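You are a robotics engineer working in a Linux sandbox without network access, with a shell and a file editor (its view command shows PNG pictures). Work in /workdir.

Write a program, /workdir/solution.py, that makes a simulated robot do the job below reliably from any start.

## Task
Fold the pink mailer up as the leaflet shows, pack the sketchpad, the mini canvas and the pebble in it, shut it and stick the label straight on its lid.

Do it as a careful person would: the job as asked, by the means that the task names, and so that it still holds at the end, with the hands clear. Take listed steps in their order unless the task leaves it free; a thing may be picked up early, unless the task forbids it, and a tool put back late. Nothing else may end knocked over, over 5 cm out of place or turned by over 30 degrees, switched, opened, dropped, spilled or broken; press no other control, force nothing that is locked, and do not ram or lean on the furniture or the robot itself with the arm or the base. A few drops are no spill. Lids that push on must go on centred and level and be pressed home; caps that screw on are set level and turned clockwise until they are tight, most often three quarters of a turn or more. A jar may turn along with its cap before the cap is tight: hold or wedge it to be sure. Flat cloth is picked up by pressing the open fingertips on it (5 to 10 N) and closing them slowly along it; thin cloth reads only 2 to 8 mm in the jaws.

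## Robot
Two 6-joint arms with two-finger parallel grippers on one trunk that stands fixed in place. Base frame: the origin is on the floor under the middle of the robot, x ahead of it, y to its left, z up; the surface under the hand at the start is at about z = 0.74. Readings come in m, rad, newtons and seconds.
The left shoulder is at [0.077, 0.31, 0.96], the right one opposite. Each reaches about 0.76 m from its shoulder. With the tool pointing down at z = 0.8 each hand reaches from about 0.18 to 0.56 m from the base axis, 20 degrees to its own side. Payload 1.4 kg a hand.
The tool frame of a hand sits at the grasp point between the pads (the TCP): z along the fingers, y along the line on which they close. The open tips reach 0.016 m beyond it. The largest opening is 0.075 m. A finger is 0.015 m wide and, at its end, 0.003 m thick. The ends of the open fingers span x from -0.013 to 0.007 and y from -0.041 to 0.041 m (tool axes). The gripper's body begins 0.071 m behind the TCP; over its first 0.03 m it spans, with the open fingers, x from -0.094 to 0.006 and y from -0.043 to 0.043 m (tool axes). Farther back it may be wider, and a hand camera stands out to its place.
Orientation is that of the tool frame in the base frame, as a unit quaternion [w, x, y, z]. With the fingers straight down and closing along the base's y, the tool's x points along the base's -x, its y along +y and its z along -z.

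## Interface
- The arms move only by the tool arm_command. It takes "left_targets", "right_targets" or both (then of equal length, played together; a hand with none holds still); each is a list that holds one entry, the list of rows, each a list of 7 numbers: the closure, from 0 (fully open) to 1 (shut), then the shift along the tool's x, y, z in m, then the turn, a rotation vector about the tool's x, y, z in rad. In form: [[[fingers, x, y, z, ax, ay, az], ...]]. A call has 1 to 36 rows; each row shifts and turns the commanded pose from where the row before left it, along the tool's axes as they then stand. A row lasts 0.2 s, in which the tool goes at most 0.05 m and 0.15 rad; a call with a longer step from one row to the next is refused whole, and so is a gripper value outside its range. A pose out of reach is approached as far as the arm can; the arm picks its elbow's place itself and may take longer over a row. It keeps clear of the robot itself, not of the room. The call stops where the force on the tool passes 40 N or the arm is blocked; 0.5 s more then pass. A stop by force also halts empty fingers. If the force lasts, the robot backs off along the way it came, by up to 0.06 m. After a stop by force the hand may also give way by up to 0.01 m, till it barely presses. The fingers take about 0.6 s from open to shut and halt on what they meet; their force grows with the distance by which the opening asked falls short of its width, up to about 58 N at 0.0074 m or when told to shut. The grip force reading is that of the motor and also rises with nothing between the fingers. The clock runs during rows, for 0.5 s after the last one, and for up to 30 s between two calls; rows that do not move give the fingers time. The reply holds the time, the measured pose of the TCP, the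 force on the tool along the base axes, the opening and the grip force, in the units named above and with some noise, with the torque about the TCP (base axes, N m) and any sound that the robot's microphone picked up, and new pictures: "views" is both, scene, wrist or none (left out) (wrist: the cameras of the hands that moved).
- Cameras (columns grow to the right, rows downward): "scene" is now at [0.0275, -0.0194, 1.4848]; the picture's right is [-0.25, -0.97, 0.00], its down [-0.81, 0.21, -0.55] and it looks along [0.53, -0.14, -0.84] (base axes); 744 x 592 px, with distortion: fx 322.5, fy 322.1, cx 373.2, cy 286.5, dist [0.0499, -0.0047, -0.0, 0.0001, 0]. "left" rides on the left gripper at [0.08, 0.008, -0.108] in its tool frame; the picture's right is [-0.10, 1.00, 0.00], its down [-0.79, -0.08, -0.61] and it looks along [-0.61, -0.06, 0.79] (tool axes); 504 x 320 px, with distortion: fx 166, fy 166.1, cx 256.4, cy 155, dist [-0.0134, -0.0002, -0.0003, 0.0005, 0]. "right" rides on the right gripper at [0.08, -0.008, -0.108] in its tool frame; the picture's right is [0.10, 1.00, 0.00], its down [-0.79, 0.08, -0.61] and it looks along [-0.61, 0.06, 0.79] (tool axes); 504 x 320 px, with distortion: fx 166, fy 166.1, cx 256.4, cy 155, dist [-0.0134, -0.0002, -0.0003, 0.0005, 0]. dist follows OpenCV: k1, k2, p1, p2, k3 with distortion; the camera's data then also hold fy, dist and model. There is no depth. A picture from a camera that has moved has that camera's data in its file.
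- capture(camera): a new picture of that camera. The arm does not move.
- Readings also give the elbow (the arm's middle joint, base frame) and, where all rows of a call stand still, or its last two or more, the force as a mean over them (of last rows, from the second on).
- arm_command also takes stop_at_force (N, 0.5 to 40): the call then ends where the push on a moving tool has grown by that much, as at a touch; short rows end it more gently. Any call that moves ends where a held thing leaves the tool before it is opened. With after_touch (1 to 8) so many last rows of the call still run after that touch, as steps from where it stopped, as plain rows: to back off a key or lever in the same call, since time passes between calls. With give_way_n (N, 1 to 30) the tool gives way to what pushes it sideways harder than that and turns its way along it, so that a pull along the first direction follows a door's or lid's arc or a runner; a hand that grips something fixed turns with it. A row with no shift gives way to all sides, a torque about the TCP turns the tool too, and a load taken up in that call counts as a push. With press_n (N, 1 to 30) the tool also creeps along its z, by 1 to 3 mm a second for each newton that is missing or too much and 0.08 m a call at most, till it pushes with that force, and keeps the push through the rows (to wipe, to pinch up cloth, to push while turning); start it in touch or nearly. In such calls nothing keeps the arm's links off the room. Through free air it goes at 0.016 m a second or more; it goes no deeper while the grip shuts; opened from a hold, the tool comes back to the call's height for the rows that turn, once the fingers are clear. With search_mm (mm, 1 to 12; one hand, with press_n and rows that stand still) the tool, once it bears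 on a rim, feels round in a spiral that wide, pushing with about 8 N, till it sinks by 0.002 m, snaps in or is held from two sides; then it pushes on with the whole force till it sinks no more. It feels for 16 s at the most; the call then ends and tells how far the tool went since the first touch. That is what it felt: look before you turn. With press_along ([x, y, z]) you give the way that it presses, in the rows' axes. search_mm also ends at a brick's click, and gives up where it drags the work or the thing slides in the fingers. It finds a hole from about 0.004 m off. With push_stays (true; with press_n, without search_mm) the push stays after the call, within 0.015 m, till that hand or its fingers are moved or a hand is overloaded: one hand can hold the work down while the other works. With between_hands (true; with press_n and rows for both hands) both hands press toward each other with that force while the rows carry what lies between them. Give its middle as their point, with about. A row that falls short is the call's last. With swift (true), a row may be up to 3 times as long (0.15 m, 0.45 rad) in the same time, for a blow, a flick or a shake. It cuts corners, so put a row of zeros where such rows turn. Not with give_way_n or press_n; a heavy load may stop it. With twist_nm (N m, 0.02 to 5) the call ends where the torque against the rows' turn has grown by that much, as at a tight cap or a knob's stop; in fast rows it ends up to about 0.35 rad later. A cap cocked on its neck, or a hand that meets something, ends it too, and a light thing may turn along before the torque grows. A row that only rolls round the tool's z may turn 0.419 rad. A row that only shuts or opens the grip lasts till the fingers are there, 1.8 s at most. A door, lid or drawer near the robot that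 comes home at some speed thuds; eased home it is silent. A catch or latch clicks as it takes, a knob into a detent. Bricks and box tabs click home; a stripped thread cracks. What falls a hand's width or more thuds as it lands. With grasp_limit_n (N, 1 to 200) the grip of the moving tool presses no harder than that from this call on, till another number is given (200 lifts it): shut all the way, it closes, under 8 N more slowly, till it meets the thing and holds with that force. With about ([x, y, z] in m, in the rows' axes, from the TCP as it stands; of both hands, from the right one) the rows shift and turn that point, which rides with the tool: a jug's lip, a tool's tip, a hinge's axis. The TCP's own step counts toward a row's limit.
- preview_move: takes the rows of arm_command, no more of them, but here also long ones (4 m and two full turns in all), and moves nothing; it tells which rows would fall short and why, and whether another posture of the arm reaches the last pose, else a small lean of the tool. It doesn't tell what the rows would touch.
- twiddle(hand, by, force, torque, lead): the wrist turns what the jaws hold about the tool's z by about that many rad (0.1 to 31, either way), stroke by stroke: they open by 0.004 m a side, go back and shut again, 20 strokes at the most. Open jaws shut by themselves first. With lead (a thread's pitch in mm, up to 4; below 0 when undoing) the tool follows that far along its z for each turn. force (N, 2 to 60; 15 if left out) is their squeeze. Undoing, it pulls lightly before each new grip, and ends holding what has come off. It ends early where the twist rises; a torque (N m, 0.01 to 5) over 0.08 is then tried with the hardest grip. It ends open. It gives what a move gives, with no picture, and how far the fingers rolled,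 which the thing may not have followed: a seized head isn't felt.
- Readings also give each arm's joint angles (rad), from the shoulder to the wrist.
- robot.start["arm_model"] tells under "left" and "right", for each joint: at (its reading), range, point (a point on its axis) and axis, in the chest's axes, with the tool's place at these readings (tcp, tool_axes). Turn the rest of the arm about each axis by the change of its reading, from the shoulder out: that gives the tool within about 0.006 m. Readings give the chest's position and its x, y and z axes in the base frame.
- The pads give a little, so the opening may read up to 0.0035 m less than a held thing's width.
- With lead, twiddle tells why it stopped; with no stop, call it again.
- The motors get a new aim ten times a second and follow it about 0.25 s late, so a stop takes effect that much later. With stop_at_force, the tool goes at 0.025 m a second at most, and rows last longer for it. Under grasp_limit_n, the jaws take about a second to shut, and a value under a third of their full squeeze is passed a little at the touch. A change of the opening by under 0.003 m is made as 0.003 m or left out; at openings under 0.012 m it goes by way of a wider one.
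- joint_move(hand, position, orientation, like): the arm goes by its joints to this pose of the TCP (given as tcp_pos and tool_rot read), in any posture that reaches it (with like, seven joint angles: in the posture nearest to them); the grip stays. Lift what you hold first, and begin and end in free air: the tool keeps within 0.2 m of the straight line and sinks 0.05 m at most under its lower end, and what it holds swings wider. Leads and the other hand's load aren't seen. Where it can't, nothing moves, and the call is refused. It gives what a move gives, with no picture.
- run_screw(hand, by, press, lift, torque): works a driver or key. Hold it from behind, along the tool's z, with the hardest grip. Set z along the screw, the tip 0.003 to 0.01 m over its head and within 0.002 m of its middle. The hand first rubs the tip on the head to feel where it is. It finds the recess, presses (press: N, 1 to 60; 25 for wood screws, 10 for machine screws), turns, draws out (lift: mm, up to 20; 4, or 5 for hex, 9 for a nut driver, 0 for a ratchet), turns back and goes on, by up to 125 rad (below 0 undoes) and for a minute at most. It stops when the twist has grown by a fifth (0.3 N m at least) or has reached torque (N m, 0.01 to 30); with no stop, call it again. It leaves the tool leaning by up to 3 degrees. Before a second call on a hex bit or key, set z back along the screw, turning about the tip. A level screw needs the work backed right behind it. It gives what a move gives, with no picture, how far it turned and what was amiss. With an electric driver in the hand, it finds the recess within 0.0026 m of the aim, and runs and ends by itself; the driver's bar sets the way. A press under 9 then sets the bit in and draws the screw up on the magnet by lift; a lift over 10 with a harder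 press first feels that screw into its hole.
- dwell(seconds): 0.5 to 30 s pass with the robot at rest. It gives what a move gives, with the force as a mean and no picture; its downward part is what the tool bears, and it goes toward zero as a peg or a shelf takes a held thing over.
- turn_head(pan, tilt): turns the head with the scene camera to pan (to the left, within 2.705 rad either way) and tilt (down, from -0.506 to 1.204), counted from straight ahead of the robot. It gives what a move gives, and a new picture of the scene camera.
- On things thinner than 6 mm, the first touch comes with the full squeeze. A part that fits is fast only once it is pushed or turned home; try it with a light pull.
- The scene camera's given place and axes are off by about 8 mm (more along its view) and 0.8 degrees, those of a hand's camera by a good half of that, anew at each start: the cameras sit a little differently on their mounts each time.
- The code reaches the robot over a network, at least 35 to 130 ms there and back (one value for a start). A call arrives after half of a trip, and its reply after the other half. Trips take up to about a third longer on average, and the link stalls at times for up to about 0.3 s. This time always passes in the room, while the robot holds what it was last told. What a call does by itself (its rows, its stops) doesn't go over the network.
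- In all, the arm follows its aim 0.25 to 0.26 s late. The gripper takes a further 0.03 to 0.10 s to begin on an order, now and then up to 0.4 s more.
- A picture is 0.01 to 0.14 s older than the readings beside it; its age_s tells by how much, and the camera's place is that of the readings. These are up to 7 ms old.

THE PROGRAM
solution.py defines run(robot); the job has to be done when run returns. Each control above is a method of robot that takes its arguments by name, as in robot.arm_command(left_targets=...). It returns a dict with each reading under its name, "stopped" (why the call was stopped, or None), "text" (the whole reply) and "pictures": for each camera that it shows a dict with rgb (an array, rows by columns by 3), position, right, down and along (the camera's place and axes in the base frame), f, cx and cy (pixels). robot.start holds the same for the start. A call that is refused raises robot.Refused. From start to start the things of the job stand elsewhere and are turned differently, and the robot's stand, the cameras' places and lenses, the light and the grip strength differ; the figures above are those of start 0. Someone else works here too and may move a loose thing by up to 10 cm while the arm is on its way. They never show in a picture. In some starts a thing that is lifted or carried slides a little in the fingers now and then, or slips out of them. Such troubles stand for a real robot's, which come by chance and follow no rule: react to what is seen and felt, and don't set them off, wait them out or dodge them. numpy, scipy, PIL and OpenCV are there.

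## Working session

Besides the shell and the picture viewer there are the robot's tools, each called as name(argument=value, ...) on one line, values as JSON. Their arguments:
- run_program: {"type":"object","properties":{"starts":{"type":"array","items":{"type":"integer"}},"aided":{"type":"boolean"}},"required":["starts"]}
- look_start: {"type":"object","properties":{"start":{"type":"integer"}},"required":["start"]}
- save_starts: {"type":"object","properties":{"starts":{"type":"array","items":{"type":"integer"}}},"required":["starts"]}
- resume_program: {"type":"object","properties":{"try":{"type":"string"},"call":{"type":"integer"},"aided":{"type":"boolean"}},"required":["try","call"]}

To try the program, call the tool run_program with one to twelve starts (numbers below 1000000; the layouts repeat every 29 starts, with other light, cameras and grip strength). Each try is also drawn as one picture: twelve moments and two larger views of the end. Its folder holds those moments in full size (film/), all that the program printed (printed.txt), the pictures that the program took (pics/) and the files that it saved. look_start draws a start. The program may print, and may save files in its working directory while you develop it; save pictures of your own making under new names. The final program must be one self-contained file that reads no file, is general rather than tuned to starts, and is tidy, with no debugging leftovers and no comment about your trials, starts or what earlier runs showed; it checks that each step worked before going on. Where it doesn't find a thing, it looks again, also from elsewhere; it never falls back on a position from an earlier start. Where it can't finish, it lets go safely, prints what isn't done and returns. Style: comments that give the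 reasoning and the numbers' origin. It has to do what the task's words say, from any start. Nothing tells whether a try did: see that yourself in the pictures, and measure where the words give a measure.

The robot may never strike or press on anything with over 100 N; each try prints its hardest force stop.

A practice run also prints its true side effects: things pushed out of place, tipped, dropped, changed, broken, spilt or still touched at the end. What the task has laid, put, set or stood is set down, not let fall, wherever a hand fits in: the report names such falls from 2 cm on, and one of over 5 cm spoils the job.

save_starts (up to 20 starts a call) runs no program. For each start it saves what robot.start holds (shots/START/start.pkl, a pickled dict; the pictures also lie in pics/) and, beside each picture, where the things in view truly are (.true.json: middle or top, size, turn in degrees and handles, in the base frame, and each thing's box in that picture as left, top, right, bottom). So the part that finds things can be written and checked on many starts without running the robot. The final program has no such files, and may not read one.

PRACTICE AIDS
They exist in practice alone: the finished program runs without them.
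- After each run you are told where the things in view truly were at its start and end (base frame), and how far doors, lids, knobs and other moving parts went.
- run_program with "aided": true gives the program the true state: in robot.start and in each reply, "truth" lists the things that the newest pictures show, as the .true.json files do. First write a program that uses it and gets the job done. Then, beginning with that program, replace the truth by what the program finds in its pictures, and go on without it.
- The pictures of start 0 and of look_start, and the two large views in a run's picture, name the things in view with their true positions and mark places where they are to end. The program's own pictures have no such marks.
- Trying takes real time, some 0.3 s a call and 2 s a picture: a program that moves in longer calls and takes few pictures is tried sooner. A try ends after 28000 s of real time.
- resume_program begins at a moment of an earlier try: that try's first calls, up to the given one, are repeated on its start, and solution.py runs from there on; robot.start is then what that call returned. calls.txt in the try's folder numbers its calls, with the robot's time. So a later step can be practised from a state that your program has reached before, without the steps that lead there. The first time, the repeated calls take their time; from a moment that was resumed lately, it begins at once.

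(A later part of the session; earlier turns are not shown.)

```bash
cd /workdir && cat src/place.py src/pack.py
```

```text
# ------------------------------------------------------------------------------------- holding and moving the mailer

PITCHES = (0, -8, 8, -16, 16, -24, -32)      # a hand's lean towards the lid, the likelier ones first


def withdraw(G, arm, gap, back):
    """Takes the push off, opens the jaws to that gap and draws the hand back along its fingers."""
    tcp = arm.aim.tcp
    G.move(arm, way_to(tcp, arm.aim.grip), way_to(tcp, gap), way_to(tcp @ pose(p=-back * UP), gap), squeeze=HARD)


def press(G, arm, force):
    G.move(arm, Way(arm.aim.tip, arm.aim.at, arm.aim.grip, downward(force)))


def on_wall(t, wall, y, z):
    """Y and Z of an ear's point that is y from its wall and z up it, when that wall is raised by so many degrees."""
    return t * (.059 + z * cos(wall) - y * sin(wall)), CARD / 2 + z * sin(wall) + y * cos(wall)


def on_ear(box, s, t, wall, pitch, up=0, opened=False, **pace):
    """The waypoint for a grip on an ear's middle. Open jaws straddle the ear where it leans at rest."""
    Y, Z = on_wall(t, wall, .036, .036)
    X = .0905 + opened * cos(box.angle[ear(t, s)]) * np.interp(wall, (0, 90), (.046, .034))
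    return way(box.frame, [s * X, Y + up * sin(pitch), Z + up * cos(pitch)], FRONT, (0, pitch),
               gap=opened * np.interp(wall, (0, 90), (.05, .032)), **pace)


def confirm_grip(G, arm, what, least=.0006, most=.005):
    if not G.rehearsing and not least < arm.opening < most and not FAKE:
        raise Trouble(what + ' is not in the jaws')


def at_side(box, s, Y, pitch):
    """Makes waypoints for work on a side wall.

    The fingertips are at p and q, each given as (inwards from the wall's crease, up); the push slopes down from inwards.
    """
    def W(p, q, force=0, slope=90, **pace):
        a, b = ([s * (.0931 - inwards), Y, Z] for inwards, Z in (p, q))
        return pair(box.frame, a, b, FRONT, (0, pitch), push=force * np.array([-s * cos(slope), 0, -sin(slope)]), **pace)
    return W


def weigh_place(G, frame, least=.004):
    """Rehearses the mailer itself at a place: clear of other things, and with no more than a corner of its base off the table."""
    points = G.box.points(frame)
    G.need(cKDTree(G.desk.points).query(points, distance_upper_bound=.05)[0].min(), least, .025, 'the card meets things')
    G.need(min(map(G.desk.margin, apply(frame, spread_over(OUTLINES[0], 1)))), -.03, .015, "the table's edge")


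def slide(G, arm, place):
    """Slides the mailer, which the hand holds, to a new place. The pads hold it rigidly, so it follows the hand."""
    hand, goal = inv(G.box.frame) @ arm.aim.tip, on_table(*place)
    count = steps(arm.aim.tip, goal @ hand, .04, .2)
    tips = [between(arm.aim.tip, goal @ hand, (k + 1) / count) for k in range(count)]
    if G.rehearsing:
        for tip in tips:
            G.box.place = place_of(tip @ inv(hand))
            weigh_place(G, G.box.frame)
            G.move(arm, Way(tip, arm.aim.at, arm.aim.grip))
    else:
        press(G, arm, 0)
        before = inv(arm.tcp) @ G.box.frame
        G.move(arm, Way(tips[-1], arm.aim.at, arm.aim.grip, speed=.09, turn=.35))
        G.box.place = place_of(arm.tcp @ before)
        G.doubt[30:, 30:] += np.diag([.004, .004, 2]) ** 2
    G.box.place[2] = place[2] + wrap(G.box.place[2] - place[2])


def drag(G, arm, s, t, pitch, place):
    """Moves the blank by an ear that stands."""
    box, loose = G.box, {ear(t, s): 6, WALL[t]: 3}

    def W(*height_and_jaws, **pace):
        return on_ear(box, s, t, box.angle[WALL[t]] - t * box.angle['base'], pitch, *height_and_jaws, **pace)

    G.jump(arm, W(.06, True, wait=1))
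    look(G, arm, .006, loose)
    G.move(arm, W(.03, True), W(0, True, speed=.08), W(wait=1))
    confirm_grip(G, arm, 'the ear')
    slide(G, arm, place)
    G.move(arm, W(0, True), W(.06, True, wait=1))
    look(G, arm, .006, loose)


def on_side(box, s, pitch, Z, gap, **pace):
    """The waypoint astride a locked side wall, which is 9.8 mm thick, near its front, out of the lid's way."""
    return at_side(box, s, -.022, pitch)([.0034 + gap / 2, Z], [.0034 - gap / 2, Z], share=.5, **pace)


def side_release(G, arm, s, pitch):
    W = functools.partial(on_side, G.box, s, pitch)
    return lambda: G.move(arm, W(.04, .0098, grip=0), W(.04, .03), W(.12, .035))


def hold_side(G, arm, s, pitch):
    W = functools.partial(on_side, G.box, s, pitch)
    if arm.hold == (s, pitch):
        return
    G.release(G.other(arm))
    G.jump(arm, W(.11, .045, wait=1))
    look(G, arm, .008, {'lid': 3, ('wing', s): 3})
    card = G.box.points()
    G.need(hand_gap(W(.04, .02).tcp, .02, card[card[:, 2] > TABLE + .08]), -.003, .006, 'the lid')
    G.move(arm, W(.08, .035), W(.04, .035, speed=.1), W(.04, .0098, grip=0, wait=2))
    confirm_grip(G, arm, 'the side wall', .004, .016)
    arm.hold, arm.let_go = (s, pitch), side_release(G, arm, s, pitch)


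def carry(G, arm, s, pitch, place):
    hold_side(G, arm, s, pitch)
    slide(G, arm, place)
    G.release(arm)


def remoteness(place, other):
    """How far apart two places of the mailer are; 5 cm count as much as 25 degrees."""
    return length((np.asarray(place) - other) / (.05, .05, 25))


def transfer(G, goal):
    """Brings the mailer to a place, in stages if one grip doesn't reach all the way."""
    for _ in range(3):
        here = G.box.place
        if remoteness(here, goal) < .4:
            return
        if G.box.locked:
            step, grips = carry, [(G.arms[s > 0], s, pitch) for pitch in (-30, -22, -38, -44) for s in G.box.locked]
        else:
            step, grips = drag, [(arm, s, t, pitch) for pitch in (-8, -20, 5) for t in (1, -1) for s in (1, -1)
                                 for arm in G.arms[::-1] if G.box.angle[ear(t, s)] > 55 and (t > 0 or G.box.angle['base'] < 5)]
        stages = [here + np.multiply(share, goal - here) for share in (1, (1, 1, .4), (.4, .4, 1), .5, (1, 0, .5), (0, 1, .5))]
        G.do(step, [(*grip, stage) for stage in stages for grip in grips],
             [2 * (stage is not stages[0]) + .3 * remoteness(stage, goal) + .7 * k / len(grips)
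              for stage in stages for k in range(len(grips))])
    G.need(1 - remoteness(G.box.place, goal), 0, .5, 'the mailer can not be brought there')


def places_near(G, wish):
    """Places for the mailer and their costs, which grow with the distance from the wish; staying put saves a move."""
    places = [wish + np.array(d) for d in itertools.product((-.06, -.04, -.02, 0, .02, .04), np.arange(-.24, .07, .03),
                                                            np.arange(-45, 46, 9))]
    return [G.box.place] + places, np.array([.35 * remoteness(G.box.place, wish) - .4]
                                            + [.35 * remoteness(place, wish) for place in places])


def make_room(G, wish, work):
    """Brings the mailer to the place nearest to the wish that gives room for some work."""
    def work_at(G, place):
        G.box.place = place
        work(G)

    def bring_there(G, place):
        if place is not G.box.place:
            weigh_place(G, on_table(*place))
        G.need(G.ease_of(work_at, place, floor=G.floor), 0, 1, G.why)
        transfer(G, place)

    places, costs = places_near(G, wish)
    transfer(G, *G.choose(bring_there, [(place,) for place in places], costs))


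def arrange(G, wish, work):
    make_room(G, wish, work)
    work(G)


def with_holder(G, s, wish, work, pitches=(-35, -42, -28)):
    """The same for work during which the other hand holds the side s; that hand also brings the box there."""
    arm = G.arms[s > 0]

    def hold_there(G, pitch, place):
        hold_side(G, arm, s, pitch)
        if remoteness(place, G.box.place) > .2:
            slide(G, arm, place)
        press(G, arm, 8)
        work(G)

    def hold_it(G):
        G.do(hold_there, [(pitch, G.box.place) for pitch in pitches])

    places, costs = places_near(G, wish)
    try:
        best = G.choose(hold_there, [(pitch, place) for pitch in pitches for place in places],
                        np.concatenate([costs + .25 * k for k in range(len(pitches))]))
    except Trouble:
        return arrange(G, wish, hold_it)
    hold_there(G, *best)


# ----------------------------------------------------------------------------------------------------------- packing

# Where each thing goes. Two columns leave room for the fingers beside the things, and for the wings and the tuck flap
# along the walls. The farther back a thing lies, the more the hand has to pitch away from the upright lid, and the
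# farther before its middle (off) it is gripped.
Berth = collections.namedtuple('Berth', 'X Y pitches off')
BERTHS = {'sketchpad': Berth(-.034, .006, (30, 36), 0), 'mini canvas': Berth(.033, .028, (35,), .008),
          'pebble': Berth(.033, -.023, (17, 25), 0)}
SQUEEZE = 15                     # holds the heaviest of them, and marks none


def at_goods(top, name, pitch, off, up, gap=0, **pace):
    """The waypoint for a grip across a thing's width, with the fingertips just clear of what it lies on."""
    return way(top, [0, -off, .0035 + .005 * sin(abs(pitch)) - KINDS[name].height + up], FRONT, (0, -pitch), gap=gap, **pace)


def symmetry(name):
    """By how many degrees a thing can be turned and offer the same grip; a round one offers one wherever it is tried."""
    kind = KINDS[name]
    return 20 if kind.round else 90 if kind.width == kind.depth else 180


def relocate(G, arm, name):
    """Looks for a thing from the hand above it. Returns whether it still lies where it lay: someone may have moved it."""
    if G.rehearsing:
        return True
    if FAKE: return True  #dev
    view, before = take_picture(G, arm)[0], G.desk.things[name]
    top = find(view, name, before, .12)
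    if top is None:
        search(G, name)
        return False
    top[2, 3] = G.desk.level(top[:3, 3]) + KINDS[name].height
    top = refine(view, KINDS[name], top)
    turn = wrap(heading_of(top) - heading_of(before), symmetry(name))
    G.desk.note(name, on_table(*top[:2, 3], heading_of(before) + turn) @ pose(p=(top[2, 3] - TABLE) * UP))
    return length(top[:3, 3] - before[:3, 3]) < .025 and abs(turn) < 12


def search(G, name):
    """Looks for a lost thing with the head camera. One that is nowhere on the table may have fallen into the box."""
    for arm in G.arms:
        G.park(arm)
    for towards in (G.desk.board[:2, 3], (.4, 0), G.box.place):
        if find_on_table(G, take_picture(G, None, towards)[0], name):
            return
    x, y, _ = G.box.place
    G.do(overview, [(G.left, x - dx, y + dy, lean) for dy in (.03, .08) for dx in (.03, .06) for lean in (0, 20)])
    if find(take_picture(G, G.left)[0], name, G.box.frame @ pose(p=(CARD + KINDS[name].height) * UP), .07) is None:
        raise Trouble(f'the {name} is not to be seen')
    G.desk.forget(name)


def pick(G, arm, name, turn, pitch, off):
    """Picks a thing up, unless it turns out to have been moved. Returns whether it did."""
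    def W(*height_and_jaws, **pace):
        return at_goods(G.desk.things[name] @ pose(spin(turn)), name, pitch, off, *height_and_jaws, **pace)

    G.jump(arm, W(.06, OPEN, wait=1))
    if not relocate(G, arm, name):
        return False
    G.desk.heed(but=(name, 'board'))
    G.need(hand_gap(W(0).tcp, OPEN, G.box.points()), .003, .02, 'the mailer')
    G.move(arm, W(.022, OPEN, speed=.08, wait=1))
    G.move(arm, G.trimmed(arm, W(0, OPEN, speed=.04)))
    G.clasp(arm, 0, SQUEEZE)
    if holds_goods(G, arm):
        arm.load, arm.put_back = .045, lambda: set_down(G, arm, W, jump=True)
        G.move(arm, W(.03, speed=.1), W(.11))
    if not holds_goods(G, arm):
        raise Trouble(f'the {name} is not in the jaws')
    return True


def holds_goods(G, arm):
    return G.rehearsing or .04 < arm.opening < .069 or FAKE


def set_down(G, arm, W, jump=False):
    """Lowers what the hand holds till it is borne, and lets go. W makes the waypoints, from their height and the jaws' gap."""
    if jump:
        G.jump(arm, W(.075, wait=1))
    G.move(arm, G.trimmed(arm, W(.03, speed=.07, wait=1)))
    if not G.rehearsing and arm.lag[2] > .012:
        raise Trouble('the thing has caught on the way down')
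    G.move(arm, G.trimmed(arm, W(0, speed=.04)), W(0, push=downward(2), wait=1))
    if not holds_goods(G, arm):
        raise Trouble('the thing has slipped from the jaws')
    gap = min(OPEN, (.052 if G.rehearsing or FAKE else arm.opening) + .009)
    G.clasp(arm, gap)
    arm.load = 0
    G.move(arm, W(.03, gap, speed=.08), W(.11, gap))


def stow(G, arm, name, pitch):
    X, Y, _, off = BERTHS[name]

    def W(*height_and_jaws, **pace):
        return at_goods(G.box.frame @ pose(p=[X, Y, CARD + KINDS[name].height]), name, pitch, off, *height_and_jaws, **pace)

    G.jump(arm, W(.095, wait=1))
    sight(G, arm, .002, {'lid': 4})
    G.move(arm, W(.075, wait=1))
    set_down(G, arm, W)
    G.desk.forget(name)
    trace_packed(G, arm, name)  #dev


def pack(G, arm, name, turn, pitch):
    if pick(G, arm, name, turn, pitch, BERTHS[name].off):
        stow(G, arm, name, pitch)


def pack_as_it_lies(G, name):
    G.do(pack, [(G.left, name, turn, pitch) for pitch in BERTHS[name].pitches for turn in range(0, 360, symmetry(name))])


def fetch(G, name):
    """Takes a thing that offers no grip fit for its berth in any way that it can, and lays it down where it does."""
    height, others = KINDS[name].height, [cloud for key, cloud in G.desk.clouds.items() if key not in (name, 'board')]
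    tree = cKDTree(np.vstack([*others, G.box.points()])[:, :2])

    def lie_there(G, top):
        rim = apply(top, [(*polar(.05, a), 0) for a in range(0, 360, 45)])
        G.need(min(map(G.desk.margin, rim)), 0, .02, "the table's edge")
        G.need(tree.query(top[:2, 3])[0] * (len(set(map(G.desk.level, rim))) == 1), .055, .075, 'other things')
        G.desk.note(name, top)
        pack_as_it_lies(G, name)

    def bring(G, turn, pitch, top):
        if pick(G, G.left, name, turn, pitch, 0):
            set_down(G, G.left, functools.partial(at_goods, top, name, pitch, 0), jump=True)
            G.desk.note(name, top)

    spots = sorted(itertools.product(np.arange(.34, .55, .03), np.arange(0, .45, .03)), key=lambda spot: math.dist(spot, (.42, .22)))
    goal, = G.choose(lie_there, [(on_table(*spot, heading) @ pose(p=(G.desk.level((*spot, 0)) - TABLE + height) * UP),)
                                 for spot in spots for heading in (-90, -120, -60)])
    # Jaws that close askew by up to 25 degrees still pass the thing, and turn it square.
    grips = list(itertools.product(range(0, 360, symmetry(name)), (0, -12, 12, -25, 25), (20, 0, 35, 48, -20)))
    G.do(bring, [(turn + skew, pitch, goal) for turn, skew, pitch in grips], [abs(skew) / 20 + abs(pitch) / 100 for _, skew, pitch in grips])


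def room_to_pack(G):
    for name in GOODS:
        G.do(stow, [(G.left, name, pitch) for pitch in BERTHS[name].pitches[:1]])


def pack_goods(G, name):
    if not G.ease_of(room_to_pack, floor=.3):
        make_room(G, (.385, -.11, -125), room_to_pack)
    if G.ease_of(pack_as_it_lies, name, floor=.15):
        pack_as_it_lies(G, name)
    else:
        fetch(G, name)
```

```bash
cd /workdir && cat src/shut.py src/label.py src/dev.py mk.py; cat an7.py; cat lab.py
```

```text
# ------------------------------------------------------------------------------------------------------------ the lid
#
# The lid stands upright on the back wall at an angle of 0, and is shut at 90.

LID_LENGTH = .1151


def on_lid(lid, along, depth=0):
    """Y and Z of the point so far along the lid from its crease and so deep on its inner side."""
    return np.array([.059, .064]) + polar(along, 90 + lid) - polar(depth, lid)


def on_tuck(lid, tuck, r, off=0):
    """The same for the point r along the tuck flap and off its outer face."""
    return on_lid(lid, LID_LENGTH + r * cos(tuck) + off * sin(tuck), r * sin(tuck) - off * cos(tuck))


def glance(G, arm, s, loose):
    """Looks at the box from beside its lid."""
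    def from_there(G, lean, Y):
        G.jump(arm, way(G.box.frame, [s * .17, Y, .15], FRONT, (s * lean, 0), gap=.05, wait=1))

    G.do(from_there, [(lean, Y) for Y in (.04, 0) for lean in (45, 30)])
    look(G, arm, .004, loose)


def fold_tuck(G, arm, s, slant, last):
    """Grips the tuck flap from its end and rolls it over; it then rests at about 48 degrees."""
    box = G.box

    def W(lid, tuck, gap=0, back=0, **pace):
        flap = box.frame @ pose(rot([math.radians(lid + tuck), 0, 0]), [s * .056, *on_tuck(lid, tuck, .02)])
        return Way(flap @ pose(axes([-s * cos(slant), 0, -sin(slant)], -UP)), TIP + back * UP, gap, **pace)

    glance(G, arm, s, {'lid': 3, ('wing', s): 4})
    lid, rest = box.angle['lid'], 48
    G.jump(arm, W(lid, 0, .05, .1))
    G.move(arm, W(lid, 0, .045, .04, wait=1))
    G.move(arm, G.trimmed(arm, W(lid, 0, .045, speed=.1)))
    G.clasp(arm, 0)
    confirm_grip(G, arm, 'the tuck flap')
    box.expect({'lid': 4, 'tuck': 6}, {'tuck': rest})
    G.move(arm, *[W(lid - 6 * u, last * u, turn=.55) for u in np.linspace(0, 1, 7)[1:]])
    G.say('tuck', arm)  #dev
    confirm_grip(G, arm, 'the tuck flap', most=.008)
    G.move(arm, W(lid, (rest + last) / 2), W(lid, rest + 8), W(lid, rest + 8, .035), W(lid, rest + 8, .035, .1))
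    box.bend({'tuck': rest})
    box.expect({})


def fold_wing(G, arm, s, lean, twist):
    """Sweeps a wing in with one finger and pinches it against the lid with the other one behind that.

    A wing has to rest at 88 to 95 degrees: with less it lands on the side wall, with more it is in the tuck flap's way.
    Only a bend to about 168 degrees leaves that much, and the jaws' gap sets this bend whatever the arm's error.
    """
    box, name = G.box, ('wing', s)

    def V(X, depth, gap, along=.064, lid=0, push=(0, 0, 0), **pace):
        # X and depth are those of the front finger's pad.
        w = way(box.frame @ pose(spin(s * twist), [s * X, *on_lid(box.angle['lid'] + lid, along, depth)]), (0, 0, 0), (-s, 0, 0),
                (s * lean, 0), FRONT, gap, **pace)
        w.push = box.frame[:3, :3] @ np.asarray(push, float)
        return w

    def W(wing, off=.005, r=.04, force=0, up=0, **pace):
        return V(.082 + r * cos(wing) + off * sin(wing), r * sin(wing) - off * cos(wing), .062, np.interp(wing, (40, 100), (.054, .064)) + up,
                 push=force * np.array([-s * sin(wing), -cos(wing), 0]), **pace)

    G.jump(arm, W(box.angle[name], .015, .085, up=.045, wait=1))
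    look(G, arm, loose={'lid': 3, name: 5})
    start = box.angle[name]
    # An unbroken crease takes up to 5.5 N and pushes the lid along before it gives. A wing that is nearly there is pinched harder.
    fresh, tight = start < 15, np.interp(start, (70, 86), (.014, .011))
    sweep = [W(a, force=np.interp(a, (0, 24, 50, 100), (2, 5.5, 4, 3.5) if fresh else (1, 2, 3, 3.5)),
               lid=fresh * np.interp(a, (0, 24, 50, 90), (2, 12, 7, 0)), speed=.07) for a in np.linspace(start, 108, 2 + round((108 - start) / 14))]
    box.expect({'lid': 4, name: 7}, {name: 90}, {name: 62}, {name: 30})
    G.move(arm, W(start, .022, .07, up=.02), W(start, .022, speed=.1), *sweep, V(.066, .042, .046, push=(-3 * s, 0, 0), wait=1),
           V(.048, .037, .038, push=(-6 * s, 0, 0), speed=.06, wait=1), V(.042, tight - .0015, tight, speed=.05, wait=2))
    G.say('pinched', arm)  #dev
    G.move(arm, V(.05, .036, .046, speed=.08), V(.062, .064, OPEN, speed=.1), V(.1, .064, OPEN, .08), V(.14, .064, OPEN, .11, wait=1))
    check(G, arm)


def shut_lid(G, arm, X, lean):
    """One fingertip behind the lid and one on the tuck flap squeeze the two into a V and swing that down.

    The flap's end then passes inside the front wall, against which it springs and so keeps the lid shut. The V is taken
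    only 24 mm from its point, since it would squirt out of a wider grip under the 8 N that break the lid's crease.
    """
    box, r = G.box, .024

    def at(p, q, share=.5, force=0, **pace):
        return pair(box.frame, [X, *p], [X, *q], (arm.s, 0, 0), (arm.s * lean, 0), share, push=downward(force), **pace)

    def over(lid, tuck, off, up=0, **pace):
        q = on_tuck(lid, tuck, r, .002) + [0, up]
        return at(q + [r * sin(tuck) + .003 + off, 0], q, **pace)

    def wedge(lid, tuck, force, **pace):
        return at(on_lid(lid, LID_LENGTH - r, -.002), on_tuck(lid, tuck, r, .002), force=force, speed=.07, turn=.45, **pace)

    def on_top(lid, slope=8, gap=.05, off=0, speed=.05, **pace):
        p = on_lid(lid, .088, -.002 - off)
        return at(p, p - polar(gap, slope), 0, speed=speed, **pace)

    tuck = box.angle['tuck']
    G.jump(arm, over(box.angle['lid'], tuck, .025, .05, wait=1))
    look(G, arm, .006, {'lid': 3, ('wing', -1): 2, ('wing', 1): 2})
    lid, flaps = box.angle['lid'], ('tuck', ('wing', -1), ('wing', 1))
    box.expect({'lid': 5, 'tuck': 8}, {'lid': 90, **dict.fromkeys(flaps, 90)}, *[{'lid': a, 'tuck': 68} for a in (70, 45, 20, lid)])
    G.move(arm, over(lid, tuck, .025, .012), over(lid, tuck, .025, speed=.06),
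           *[over(lid + more, a, off, force=force, speed=.06) for more, a, off, force in ((4, 70, .02, 3), (8, 95, .012, 5), (10, 115, .003, 6.5))],
           wedge(lid + 12, 126, 7, wait=1))
    G.say('down', arm)  #dev
    G.move(arm, wedge(20, 126, 8), wedge(30, 128, 6), wedge(42, 131, 4), wedge(54, 132, 3))
    G.say('54', arm)  #dev
    G.move(arm, wedge(62, 132, 3), wedge(72, 126, 3))
    G.say('72', arm)  #dev
    G.move(arm, on_top(74, 30, .04, force=3), on_top(78, 12, force=3), on_top(90, force=5, speed=.04), on_top(90, force=12, wait=2),
           on_top(90, off=.003), on_top(90, off=.03), on_top(90, off=.12, speed=.2, wait=1))
    check(G, arm, .008)


def tuck_in(G):
    G.do(fold_tuck, [(G.left, -1, slant, last) for last in (115, 108) for slant in (0, 10)])


def wing_in(G, s):
    G.do(fold_wing, [(G.arms[s > 0], s, 40, twist) for twist in (12, 16, 8, 20, 4)])


def shut_box(G):
    G.do(shut_lid, [(G.right, X, lean) for X in (0, .02) for lean in (25, 32, 18)])


# ---------------------------------------------------------------------------------------------------------- the label
#
# The label's frame has Y along its long side, pointing into the feeder. Its first 24 mm stand out over the feeder's lip.

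LABEL_ON_LID = np.array([.02, 0, .0655])     # as the leaflet shows it: right of the lid's middle, its long side along Y


def at_label(label, heading, camera, tilt, gap=0, back=0, up=0, **pace):
    """The waypoint with the jaws across the label's faces, 12 mm in from its edge.

    The fingers head so many degrees to the left of its Y and dip by tilt; the camera is on their left (1) or right (-1).
    """
    ahead = np.array([-sin(heading), cos(heading), 0])
    R = axes(ahead * cos(tilt) - UP * sin(tilt), camera * cross(UP, ahead))
    return Way(label @ pose(R, np.array([.019 * sin(heading), -.0305, up]) - back * ahead), TIP, gap, **pace)


def levelled(T):
    """The pose turned the shortest way till its Z points up."""
    axis = cross(T[:3, 2], UP)
    return pose(rot(axis / max(length(axis), 1e-9) * math.acos(min(1., T[2, 2]))) @ T[:3, :3], T[:3, 3])


def peel(G, arm, heading, camera):
    def W(*jaws_and_offsets, pull=0, **pace):
        return at_label(G.desk.things['label'] @ pose(p=[0, -pull, 0]), heading, camera, 15, *jaws_and_offsets, **pace)

    # The arm's errors change with its posture, so the label is looked at with the hand as it will be for the grip.
    G.jump(arm, W(.03, .035, .06, wait=1))
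    if not G.rehearsing and not FAKE:
        top = find(take_picture(G, arm)[0], 'label', G.desk.things['label'], .035, 15, rise=.006)
        if top is None:
            raise Trouble('the label is not on its feeder')
        G.desk.note('label', top)
    G.desk.heed(but=('label',))
    G.need(hand_gap(W(.03, .035).tcp, .03, G.box.points()), .005, .025, 'the mailer')
    G.move(arm, W(.03, .035, .003, wait=1))
    G.move(arm, G.trimmed(arm, W(.03, speed=.06)))
    G.say('at label', arm)  #dev
    G.clasp(arm, 0, SQUEEZE)
    G.move(arm, W(up=.006, pull=.015, speed=.03), W(up=.02, pull=.07, speed=.05), W(up=.07, pull=.07))
    arm.load = .08


def on_label(G, arm, X, up, gap=0, **pace):
    """The waypoint for the other hand's fingertips on the label's place, X to the right of its middle."""
    return way(G.box.frame, LABEL_ON_LID + [X, 0, up], (arm.s, 0, 0), (arm.s * 25, 0), gap=gap, **pace)


def lay(G, arm, heading, camera, flip, tilt):
    """Lowers the label on the lid, its far end first. The other hand first sees how it hangs, and then holds it down."""
    other, turn, shift = G.other(arm), flip, np.zeros(3)

    def W(up, gap=0, back=0, **pace):
        return at_label(G.box.frame @ pose(spin(turn), LABEL_ON_LID + shift), heading, camera, tilt, gap, back, up, **pace)

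    G.jump(arm, W(.065, wait=1))
    G.jump(other, on_label(G, other, .035, .11, wait=1))
    for _ in range(0 if G.rehearsing or FAKE else 2):
        # The label runs on from the pads and sags by some 7 degrees. Laid flat about the pads, it should be in its place.
        expected = arm.tcp @ inv(at_label(np.eye(4), heading, camera, -7).tcp)
        picture = take_picture(G, other)
        seen = find(picture[0], 'label', expected, .03, 22, rise=.006, tilt=.12)
        if seen is None:
            arm.load = 0
            raise Trouble('the label is not in the jaws')
        sight(G, other, .002, picture=picture)
        seen = other.tcp @ inv(picture[1]) @ seen
        pads = apply(arm.tcp, TIP)
        flat = inv(G.box.frame) @ levelled(pose(seen[:3, :3], pads)) @ pose(p=(seen[:3, 3] - pads) @ seen[:3, :3])
        more = -wrap(heading_of(flat), 180)
        turn += more
        # The hand turns about the label's place, and takes the label's error round with it.
        shift[:2] = (spin(more) @ (shift + LABEL_ON_LID - flat[:3, 3]))[:2]
        trace_label(G, flat, seen)  #dev
        G.move(arm, W(.065, speed=.08, wait=1))
    G.move(arm, W(.03, speed=.05), W(.008, speed=.03))
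    # The fingertips press a little way from the pads, on the part of the label that is lying.
    away = G.box.frame[:3, :3] @ spin(turn) @ [0, .012, 0]

    def P(up, **pace):
        w = on_label(G, other, .008, up, **pace)
        w.tip[:3, 3] += away
        return w

    G.move(other, P(.04), P(.012), P(0, speed=.03), P(0, push=downward(8)))
    G.clasp(arm, .012)
    arm.load = 0
    G.desk.forget('label')
    G.move(arm, W(.012, .012, .04, speed=.03), W(.06, .012, .07))
    G.move(other, P(.005), P(.05))


def smooth(G, arm):
    """Presses the label on all over, with both fingertips at once, and then sees where it is."""
    G.jump(arm, on_label(G, arm, 0, .06, .024, wait=1))
    for gap, places in ((.024, (0, .02, -.02)), (.064, (-.02, 0, .02))):
        G.move(arm, *[on_label(G, arm, X, up, gap, push=downward(force), speed=.06)
                      for X in places for up, force in ((.01, 0), (0, 10), (.01, 0))])
    G.move(arm, on_label(G, arm, .02, .11, OPEN, wait=1))
    look(G, arm, .006, {'lid': 3})
    if not G.rehearsing and not FAKE:
        seen = find(take_picture(G, arm)[0], 'label', G.box.frame @ pose(p=LABEL_ON_LID), .05)
        if seen is None:
            raise Trouble('the label is not on the lid')
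        seen = inv(G.box.frame) @ seen
        print(f'the label is {1000 * length(seen[:2, 3] - LABEL_ON_LID[:2]):.0f} mm from its place and turned by '
              f'{wrap(heading_of(seen), 180):.0f} degrees')
    G.labelled = True


def label_grips(G):
    """The grips by which the label can be drawn off its feeder, with their ease."""
    eases = {grip: G.ease_of(peel, G.left, *grip) for grip in itertools.product(range(-105, 106, 15), (-1, 1))}
    return {grip: ease for grip, ease in eases.items() if ease > .4 * max(eases.values())}


def lay_somehow(G, heading, camera):
    G.left.load = .08
    G.do(lay, [(G.left, heading, camera, flip, tilt) for tilt in (20, 27, 35) for flip in (0, 180)])


def label_box(G, grips):
    grip = G.choose(lay_somehow, grips, [-math.log2(ease) for ease in grips.values()])
    if not G.rehearsing:
        peel(G, G.left, *grip)
    lay_somehow(G, *grip)


def press_label(G):
    G.do(smooth, [(arm,) for arm in G.arms[::-1]])


def shut_for_label(G):
    """A shut box offers no grip, so it is shut at a place where the label can be laid on it as well."""
    def shut_and_label(G):
        shut_box(G)
        label_box(G, grips)

    G.release(*G.arms)
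    grips = label_grips(G)
    make_room(G, (.39, -.11, -105), shut_and_label)
    shut_box(G)
import pickle, time, builtins, os
_LOG=open('log.txt','w'); _T0=time.time(); INFO={}; FAKE=False; STATE=None; STOP_AT=None; SAY=True; LOST_MAX=99
def print(*a):
    _LOG.write(' '.join(str(x) for x in a)+'\n'); _LOG.flush()
def f3(v, k=1000): return '[' + ' '.join('%.0f' % (k * x) for x in v) + ']'
TRUE={'front wall':'front','back wall':'back','lid':'lid','tuck flap':'tuck'}
for _w,_s in(('left',-1),('right',1)):
    for _a,_b in {'front ear':'front ear','back ear':'back ear','outer wall':'outer','wall top':'top','inner wall':'inner','lid wing':'wing'}.items(): TRUE[_w+' '+_a]=(_b,_s)
def short(n): return n if isinstance(n,str) else 'LR'[n[1]>0]+''.join(w[0] for w in n[0].split())
class Rec:
    def __init__(S,robot):
        S._r=robot; S.start=robot.start; S.Refused=robot.Refused; S._f=open('rec.pkl','wb'); S.tr={}; S.n=0; S.t=0; S.fresh=set(); S._log('start',{},robot.start)
    def _log(S,n,k,r):
        d={a:b for a,b in r.items() if a!='pictures'}; S.t=r.get('t',S.t)
        d['pictures']={c:{a:b for a,b in p.items() if a!='rgb'} for c,p in r.get('pictures',{}).items()}
        for t in r.get('truth') or []: S.tr[t['name']]=t
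        if d['pictures']: S.fresh={TRUE[t['name'][12:]] for t in r.get('truth') or [] if t['name'][12:] in TRUE}
        if not FAKE: pickle.dump((S.n,n,k,d),S._f); S._f.flush()
    def __getattr__(S,n):
        f=getattr(S._r,n)
        def g(**k):
            r=f(**k); S.n+=1; S._log(n,k,r); return r
        return g
def true_angles(G): return {TRUE[k[12:]]:t['now'] for k,t in G.robot.tr.items() if k[12:] in TRUE and 'now' in t}
def true_place(G):
    m=G.robot.tr.get('pink mailer'); return None if m is None else np.array([*m['centre'][:2],m['yaw']])
def trace(G,a,reply):
    M=G.box.frame; R=M[:3,:3].T; tip=apply(a.tcp,a.aim.at)
    snd=[l for l in reply['text'].split('\n') if not l.startswith(('t:','left','right','chest','head'))]
    print(' .%d'%G.robot.n,a.side[0],f3(apply(inv(M),tip)),'e',f3(R@a.lag),f3(R@rotvec(a.tcp[:3,:3]@a.aim.tip[:3,:3].T),57.3),'F',f3(R@reply[a.side+'_force'],1),'g%.1f/%.0f'%(a.opening*1000,reply[a.side+'_finger_force']),' '.join(snd)[:130])
def _arg(a):
    if isinstance(a,Arm): return a.side[0].upper()
    if callable(a): return a.__name__
    if isinstance(a,(np.ndarray,tuple)): return '('+' '.join(map(_arg,a))+')'
    return a if isinstance(a,str) else '%.3g'%a
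def trace_choice(G,step,best):
    if G.rehearsing: return
    e=G.ease_of(step,*best); print('>',step.__name__,*map(_arg,best),*(['ease %.2f'%(e-G.slack),G.why] if e<1 else []),'SLACK'*(G.slack>0))
def trace_route(G,arm,route,most):
    if most<-.004: print('ROUTE',arm.side,G.robot.n,'%.0f mm'%(most*1000),len(set(route)))
def trace_look(G,arm,view,fit,loose,good,d9):
    ta=true_angles(G); m=true_place(G); b=G.box; fresh=G.robot.fresh
    d=f3(b.place*[1,1,.001]) if m is None else 'dm[%.0f %.0f %.0f]'%((b.place[0]-m[0])*1000,(b.place[1]-m[1])*1000,wrap(b.place[2]-m[2]))
    print('look%d'%G.robot.n,'s' if arm is None else arm.side[0],'' if good else 'BAD','%d/%d'%(fit.hits,fit.misses),d,'d'+f3(d9[6:]*[1,1,.001]),
          ' '.join('%s=%.0f'%(short(n),b.angle[n])+('(%.0f)'%ta[n] if n in fresh else '') for n in NAMES if n in loose or (n in fresh and abs(ta[n]-b.angle[n])>7)))
    im=cv2.resize(view.rgb[...,::-1].astype(np.uint8),None,fx=1.5,fy=1.5,interpolation=cv2.INTER_CUBIC)
    for p,h,ms in zip(*INFO.get((fit.hits,fit.misses),([],[],[]))): cv2.circle(im,tuple(np.round(((p+.5)*1.5-.5)*16).astype(int).tolist()),16,(0,255,255) if h else (0,0,255) if ms else (255,0,0),-1,cv2.LINE_AA,4)
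    INFO.clear(); cv2.imwrite('look%03d.jpg'%G.robot.n,im)
def trace_find(view,name,top,share):
    t=_G[0].robot.tr.get(name) if _G else None
    print('find',_G[0].robot.n if _G else '',name,'%.2f'%share,f3(top[:3,3]),'%.0f'%heading_of(top),'' if t is None else 'err'+f3(top[:2,3]-t['centre'][:2])+'%.0f'%wrap(heading_of(top)-t['yaw'],90))
def trace_chart(G,rgb,grid):
    im=np.ascontiguousarray(rgb[...,::-1].astype(np.uint8)); px=lambda P:np.round((np.asarray(P)[:,:2]-grid[0,0])/.005).astype(np.int32)
    cv2.polylines(im,[px(G.desk.outline)],True,(255,255,255),1)
    for n,c in G.desk.clouds.items():
        for p in px(c): cv2.circle(im,tuple(p.tolist()),0,{'leaflet':(255,0,0),'board':(0,255,255),'clutter':(0,0,255)}.get(n,(255,0,255)),-1)
    cv2.imwrite('chart.png',np.rot90(im[:,50:250])[:,::-1])
def _say(G,txt,*arms):
    if G.rehearsing or FAKE or not SAY or not G.robot.tr: return
    o={}
    for a in arms:
        G.robot.capture(camera=a.side); ta=true_angles(G); o.update({short(n):round(ta[n]) for n in G.robot.fresh if abs(ta[n]-G.box.angle[n])>4})
    m=G.robot.tr['pink mailer']; print(txt,' '.join('%s=%s'%kv for kv in sorted(o.items())),'dm'+f3((true_place(G)-G.box.place)*[1,1,.001]),'tilt %d'%m['tilt'] if m['tilt']>1 else '')
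Rig.say=_say
_G=[]; _MK=open('marks.pkl','wb')
class Stop(Exception): pass
def _mark(G,name,tries=None,lost=None):
    if G.rehearsing: return
    arms=[{k:(vars(v) if k=='aim' else None if k in('let_go','put_back') else v) for k,v in vars(a).items()} for a in G.arms]
    extra={k:v for k,v in vars(G).items() if k not in('robot','left','right','arms','box','desk')}
    pickle.dump(dict(name=name,n=G.robot.n,arms=arms,box=vars(G.box),desk=vars(G.desk),extra=extra,tr=G.robot.tr,tries=dict(tries or {}),lost=lost and lost.__name__),_MK); _MK.flush()
    print('== %s | call %d t %.0f real %.0f'%(name,G.robot.n,G.robot.t,time.time()-_T0),f3(G.box.place*[1,1,.001]))
    if STOP_AT and name and STOP_AT in name: raise Stop
    if lost and tries['looking round']>=LOST_MAX: raise Stop
Rig.mark=_mark
_Rig_init=Rig.__init__
def _init(G,robot):
    global FAKE
    FAKE=type(robot).__name__=='Fake'
    if STATE:
        pic=dict(rgb=np.zeros((9,9,3)),along=[0,0,1],right=[1,0,0],position=[0,0,0],f=1,cx=1,cy=1)
        robot.start['pictures']=dict(left=pic,right=pic)
        for d in STATE['arms']:
            robot.start.setdefault(d['side']+'_opening',d['opening']); robot.start.setdefault(d['side']+'_joint angles',np.insert(d['q'],2,0))
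    _Rig_init(G,Rec(robot)); _G.append(G)
Rig.__init__=_init
def begin(G,tries,lost):
    if STATE:
        for a,d in zip(G.arms,STATE['arms']):
            vars(a).update(d); a.aim=Way(None,TIP,0); vars(a.aim).update(d['aim'])
            if FAKE: G.robot._r.T[a.side]=a.told
            if a.hold: a.let_go=side_release(G,a,*a.hold)
        vars(G.box).update(STATE['box']); vars(G.desk).update(STATE['desk']); vars(G).update(STATE['extra']); G.robot.tr=dict(STATE['tr'],**({} if FAKE else G.robot.tr))
        G.robot.n=STATE['n']; lost=STATE['lost'] and globals()[STATE['lost']]
    return G,tries,lost
def fake_survey(G):
    if G.desk.outline is not None: return
    t=G.robot.tr; G.box.place=true_place(G); view=View(G.robot.start['pictures']['scene'])
    for n,k in KINDS.items(): G.desk.note(n,pose(spin(t[n]['yaw']),[*t[n]['centre'][:2],TABLE+(LABEL_HEIGHT if n=='label' else BOARD+k.height)]))
    G.desk.board=G.desk.things['label']@pose(p=[0,-.069,0]); chart_table(G,view)
    x0=G.desk.outline[:,0].min(); G.desk.outline=np.float32([[x0,-.9],[x0,G.desk.outline[:,1].max()],[1,G.desk.outline[:,1].max()],[1,-.9]])
    G.desk.put('board',apply(G.desk.board,block(.16,.36,-.076,-.075,step=.015)))
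    G.desk.put('leaflet',[(x0+.47,y,TABLE+z) for y in np.arange(-.4,.1,.015) for z in np.arange(0,.3,.04)])
    G.desk.put('clutter',[(x,-.68,TABLE+z) for x in np.arange(.3,.8,.015) for z in (0,.05)])
_run=run
def run(robot):
    import traceback
    try: _run(robot)
    except Stop: pass
    except Exception: print('CRASH',traceback.format_exc()[-900:])
def trace_packed(G,arm,name):
    if G.rehearsing or FAKE or not G.robot.tr: return
    G.robot.capture(camera=arm.side); t=G.robot.tr; M=on_table(*true_place(G))
    print('packed',name,f3(apply(inv(M),t[name]['centre'])),'%.0f'%wrap(t[name]['yaw']-heading_of(M),90),'tilt %d'%t[name].get('tilt',0))
def trace_label(G,flat,seen):
    t=G.robot.tr.get('label'); s=inv(G.box.frame)@seen
    print('label flat',f3(flat[:3,3]),'%.1f'%wrap(heading_of(flat),180),'seen',f3(s[:3,3]),'%.1f'%wrap(heading_of(s),180),'tilt %.0f'%np.degrees(np.arccos(s[2,2])),
          *(['true',f3(apply(inv(on_table(*true_place(G))),t['centre'])),'%.1f'%wrap(t['yaw']-true_place(G)[2],180),t.get('tilt')] if t else []))
#!/usr/bin/env python3
"""mk.py [final] [from=RUN_startS:CALL] [stop=words] [say=0] [exp]"""
import sys,glob,pickle,base64,re,os,py_compile
os.chdir('/workdir'); opt=dict(a.split('=',1) if '=' in a else (a,1) for a in sys.argv[1:])
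src=''.join(open('src/%s.py'%f).read() for f in 'kin model motion sight desk place fold pack shut label main'.split() if os.path.exists('src/%s.py'%f))
if 'final' in opt:
    src=''.join(l for l in src.splitlines(True) if not l.rstrip().endswith('#dev')).replace(' and not FAKE','').replace(' or FAKE','')
else:
    if 'exp' in opt: src+=open('exp.py').read()
    src+=open('src/dev.py').read()
    if 'stop' in opt: src+='STOP_AT=%r\n'%opt['stop']
    if 'lost' in opt: src+='LOST_MAX=%s\n'%opt['lost']
    if opt.get('say')=='0': src+='SAY=False\n'
    if 'from' in opt:
        r,n=opt['from'].split(':'); run=glob.glob('runs/%s*'%r)[0]; f=open(run+'/marks.pkl','rb'); got=None
        while True:
            try: m=pickle.load(f)
            except EOFError: break
            if m['n']==int(n): got=m
        src+='import base64\nSTATE=pickle.loads(base64.b64decode(%r))\n'%base64.b64encode(pickle.dumps(got)).decode()
        print('resume',run[5:],'call',got['n'],got['name'])
open('solution.py','w').write(src); py_compile.compile('solution.py',doraise=True); print('built',len(src.splitlines()))
from lab import *
from scipy.optimize import least_squares
res=pickle.load(open('errs.pkl','rb'))
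def model(s,q,x): return pose(p=x[6:9])@linkage(s,q+x[:6]).tool@nudge(x[9:15])
fits=[]
for run,obs in res.items():
  for side,s in(('left',-1),('right',1)):
    O=[o for o in obs if o[1]==side]
    sig=np.r_[[.008]*3,[.08]*3,[.03]*3,[.002]*3,[.008]*3]
    def raw(x): 
        out=[]
        for n,_,q,read,e,D,_ in O:
            E=inv(linkage(s,q).tool@nudge(e))@model(s,q,x); out.append(np.r_[E[:3,3],rotvec(E[:3,:3])])
        return np.array(out)
    Ws=[np.linalg.cholesky(np.linalg.inv(o[5]+np.diag([.0007]*3+[.003]*3)**2)).T for o in O]
    f=lambda x: np.r_[np.concatenate([W@r for W,r in zip(Ws,raw(x*sig))]),x]
    x=least_squares(f,np.zeros(15),loss='soft_l1',f_scale=2).x*sig; fits.append((run,s,x))
def errs(p):
    out=[]
    for run,s,x in fits:
        q=joints(s,pose(axes(-UP,(-1,0,0)),[p[0],-s*p[1],p[2]])); out.append(model(s,q,x)[:3,3]-linkage(s,q).tool[:3,3])
    return np.array(out)
for z in (.8,.96):
  for x in (.3,.36,.42,.48):
    print(z,x,*['%.1f'%(1000*np.sqrt(((errs((x,y,z))-errs((x,y,z)).mean(0))**2).sum(1).mean())) for y in (.1,.15,.2,.25,.3,.35,.4)])
E=errs((.36,.3,.9)); print(f3(E.mean(0),1e4),f3(E.std(0),1e4)); print(np.round(E*1000).T)
X=np.array([f[2] for f in fits]); print(f3(X.mean(0),1e4),f3(X.std(0),1e4))
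"""offline helpers: pictures of runs with their truth"""
import glob,json,pickle,re,sys,time,os
_d=os.getcwd(); os.makedirs('/tmp/lab',exist_ok=True); os.chdir('/tmp/lab')
exec(compile(''.join(open(f'/workdir/src/{f}.py').read() for f in 'kin model motion sight desk place fold pack shut label main dev'.split() if os.path.exists(f'/workdir/src/{f}.py')),'lab_src','exec'))
os.chdir(_d); print=builtins.print
from montage import montage
np.set_printoptions(precision=2,suppress=True,linewidth=150)
def records(path):
    f=open(path,'rb'); o=[]
    while True:
        try: o.append(pickle.load(f))
        except EOFError: return o
def pic(fn):
    c=json.load(open(fn.replace('.png','.json'))); c['rgb']=cv2.imread(fn)[...,::-1].copy(); return c
def truth(i):
    return {x['name']:x for c in ['scene','left','right'] for x in json.load(open(f'/workdir/shots/{i}/pics/000_{c}.true.json'))['things']}
def rig_at(run,n=None):
    """the rig as it was at a mark of that run"""
    m=[m for m in records(run+'/marks.pkl') if n is None or m['n']<=n][-1]
    G=Rig.__new__(Rig); vars(G).update(m['extra']); G.box=Mailer((0,0,0)); vars(G.box).update(m['box']); G.desk=Desk(); vars(G.desk).update(m['desk'])
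    G.arms=G.left,G.right=Arm.__new__(Arm),Arm.__new__(Arm)
    for a,d in zip(G.arms,m['arms']): vars(a).update(d); a.aim=Way(None,TIP,0); vars(a.aim).update(d['aim'])
    G.robot=type('R',(),dict(tr=m['tr'],n=m['n'],fresh=set()))(); return G
def dry_at(i,name,k=0):
    """the rig at a mark of a dry run"""
    n=[m['n'] for m in records(f'/workdir/dry/{i}/marks.pkl') if m['name'] and name in m['name']][k]
    return rig_at(f'/workdir/dry/{i}',n)
def area(G,work,xs,ys,yaws,clear=False):
    """a map of ease (0-9) or of the first letter of what is in the way"""
    code={'out of reach':'r','a joint ends':'j','the wrist is singular':'w','the trunk':'t','the other arm':'a','the table':'T','other things':'o','the mailer':'m','the card meets things':'c',"the table's edge":'e'}
    if clear: G.desk.clouds={}; G.desk.put('x',[(2,2,2)]); G.desk.outline=np.float32([[0,-1],[0,1],[1,1],[1,-1]])
    for a in G.arms: a.let_go=a.hold=None
    def at(G,p):
        for a in G.arms: G.park(a)
        G.box.place=np.array(p,float); weigh_place(G,G.box.frame); work(G)
    print('yaw '+' '.join(('x=%.2f'%x).ljust(len(ys)) for x in xs),'y',ys[0],ys[-1])
    for yaw in yaws:
        row=[]
        for x in xs:
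            s=''
            for y in ys:
                e=G.ease_of(at,(x,y,yaw)); s+=str(min(9,int(e*10))) if e>0 else code.get(G.why,'?')
            row.append(s.ljust(6))
        print('%4d'%yaw,*row)
def history(run,name,a=0,b=9999):
    """true angle of a panel whenever it changed"""
    o=[];last=None
    for n,_,_,d in records(run+'/rec.pkl'):
        for t in d.get('truth') or []:
            if t['name']=='pink mailer '+name and a<=n<=b and (last is None or abs(t['now']-last)>1.5): last=t['now']; o.append('%d:%.0f'%(n,last))
    return ' '.join(o)
def text(run,n): return ' | '.join(l for l in [r for r in records(run+'/rec.pkl') if r[0]==n][0][3]['text'].split('\n') if not l.startswith(('t:','left_','right_','chest','head')))
```

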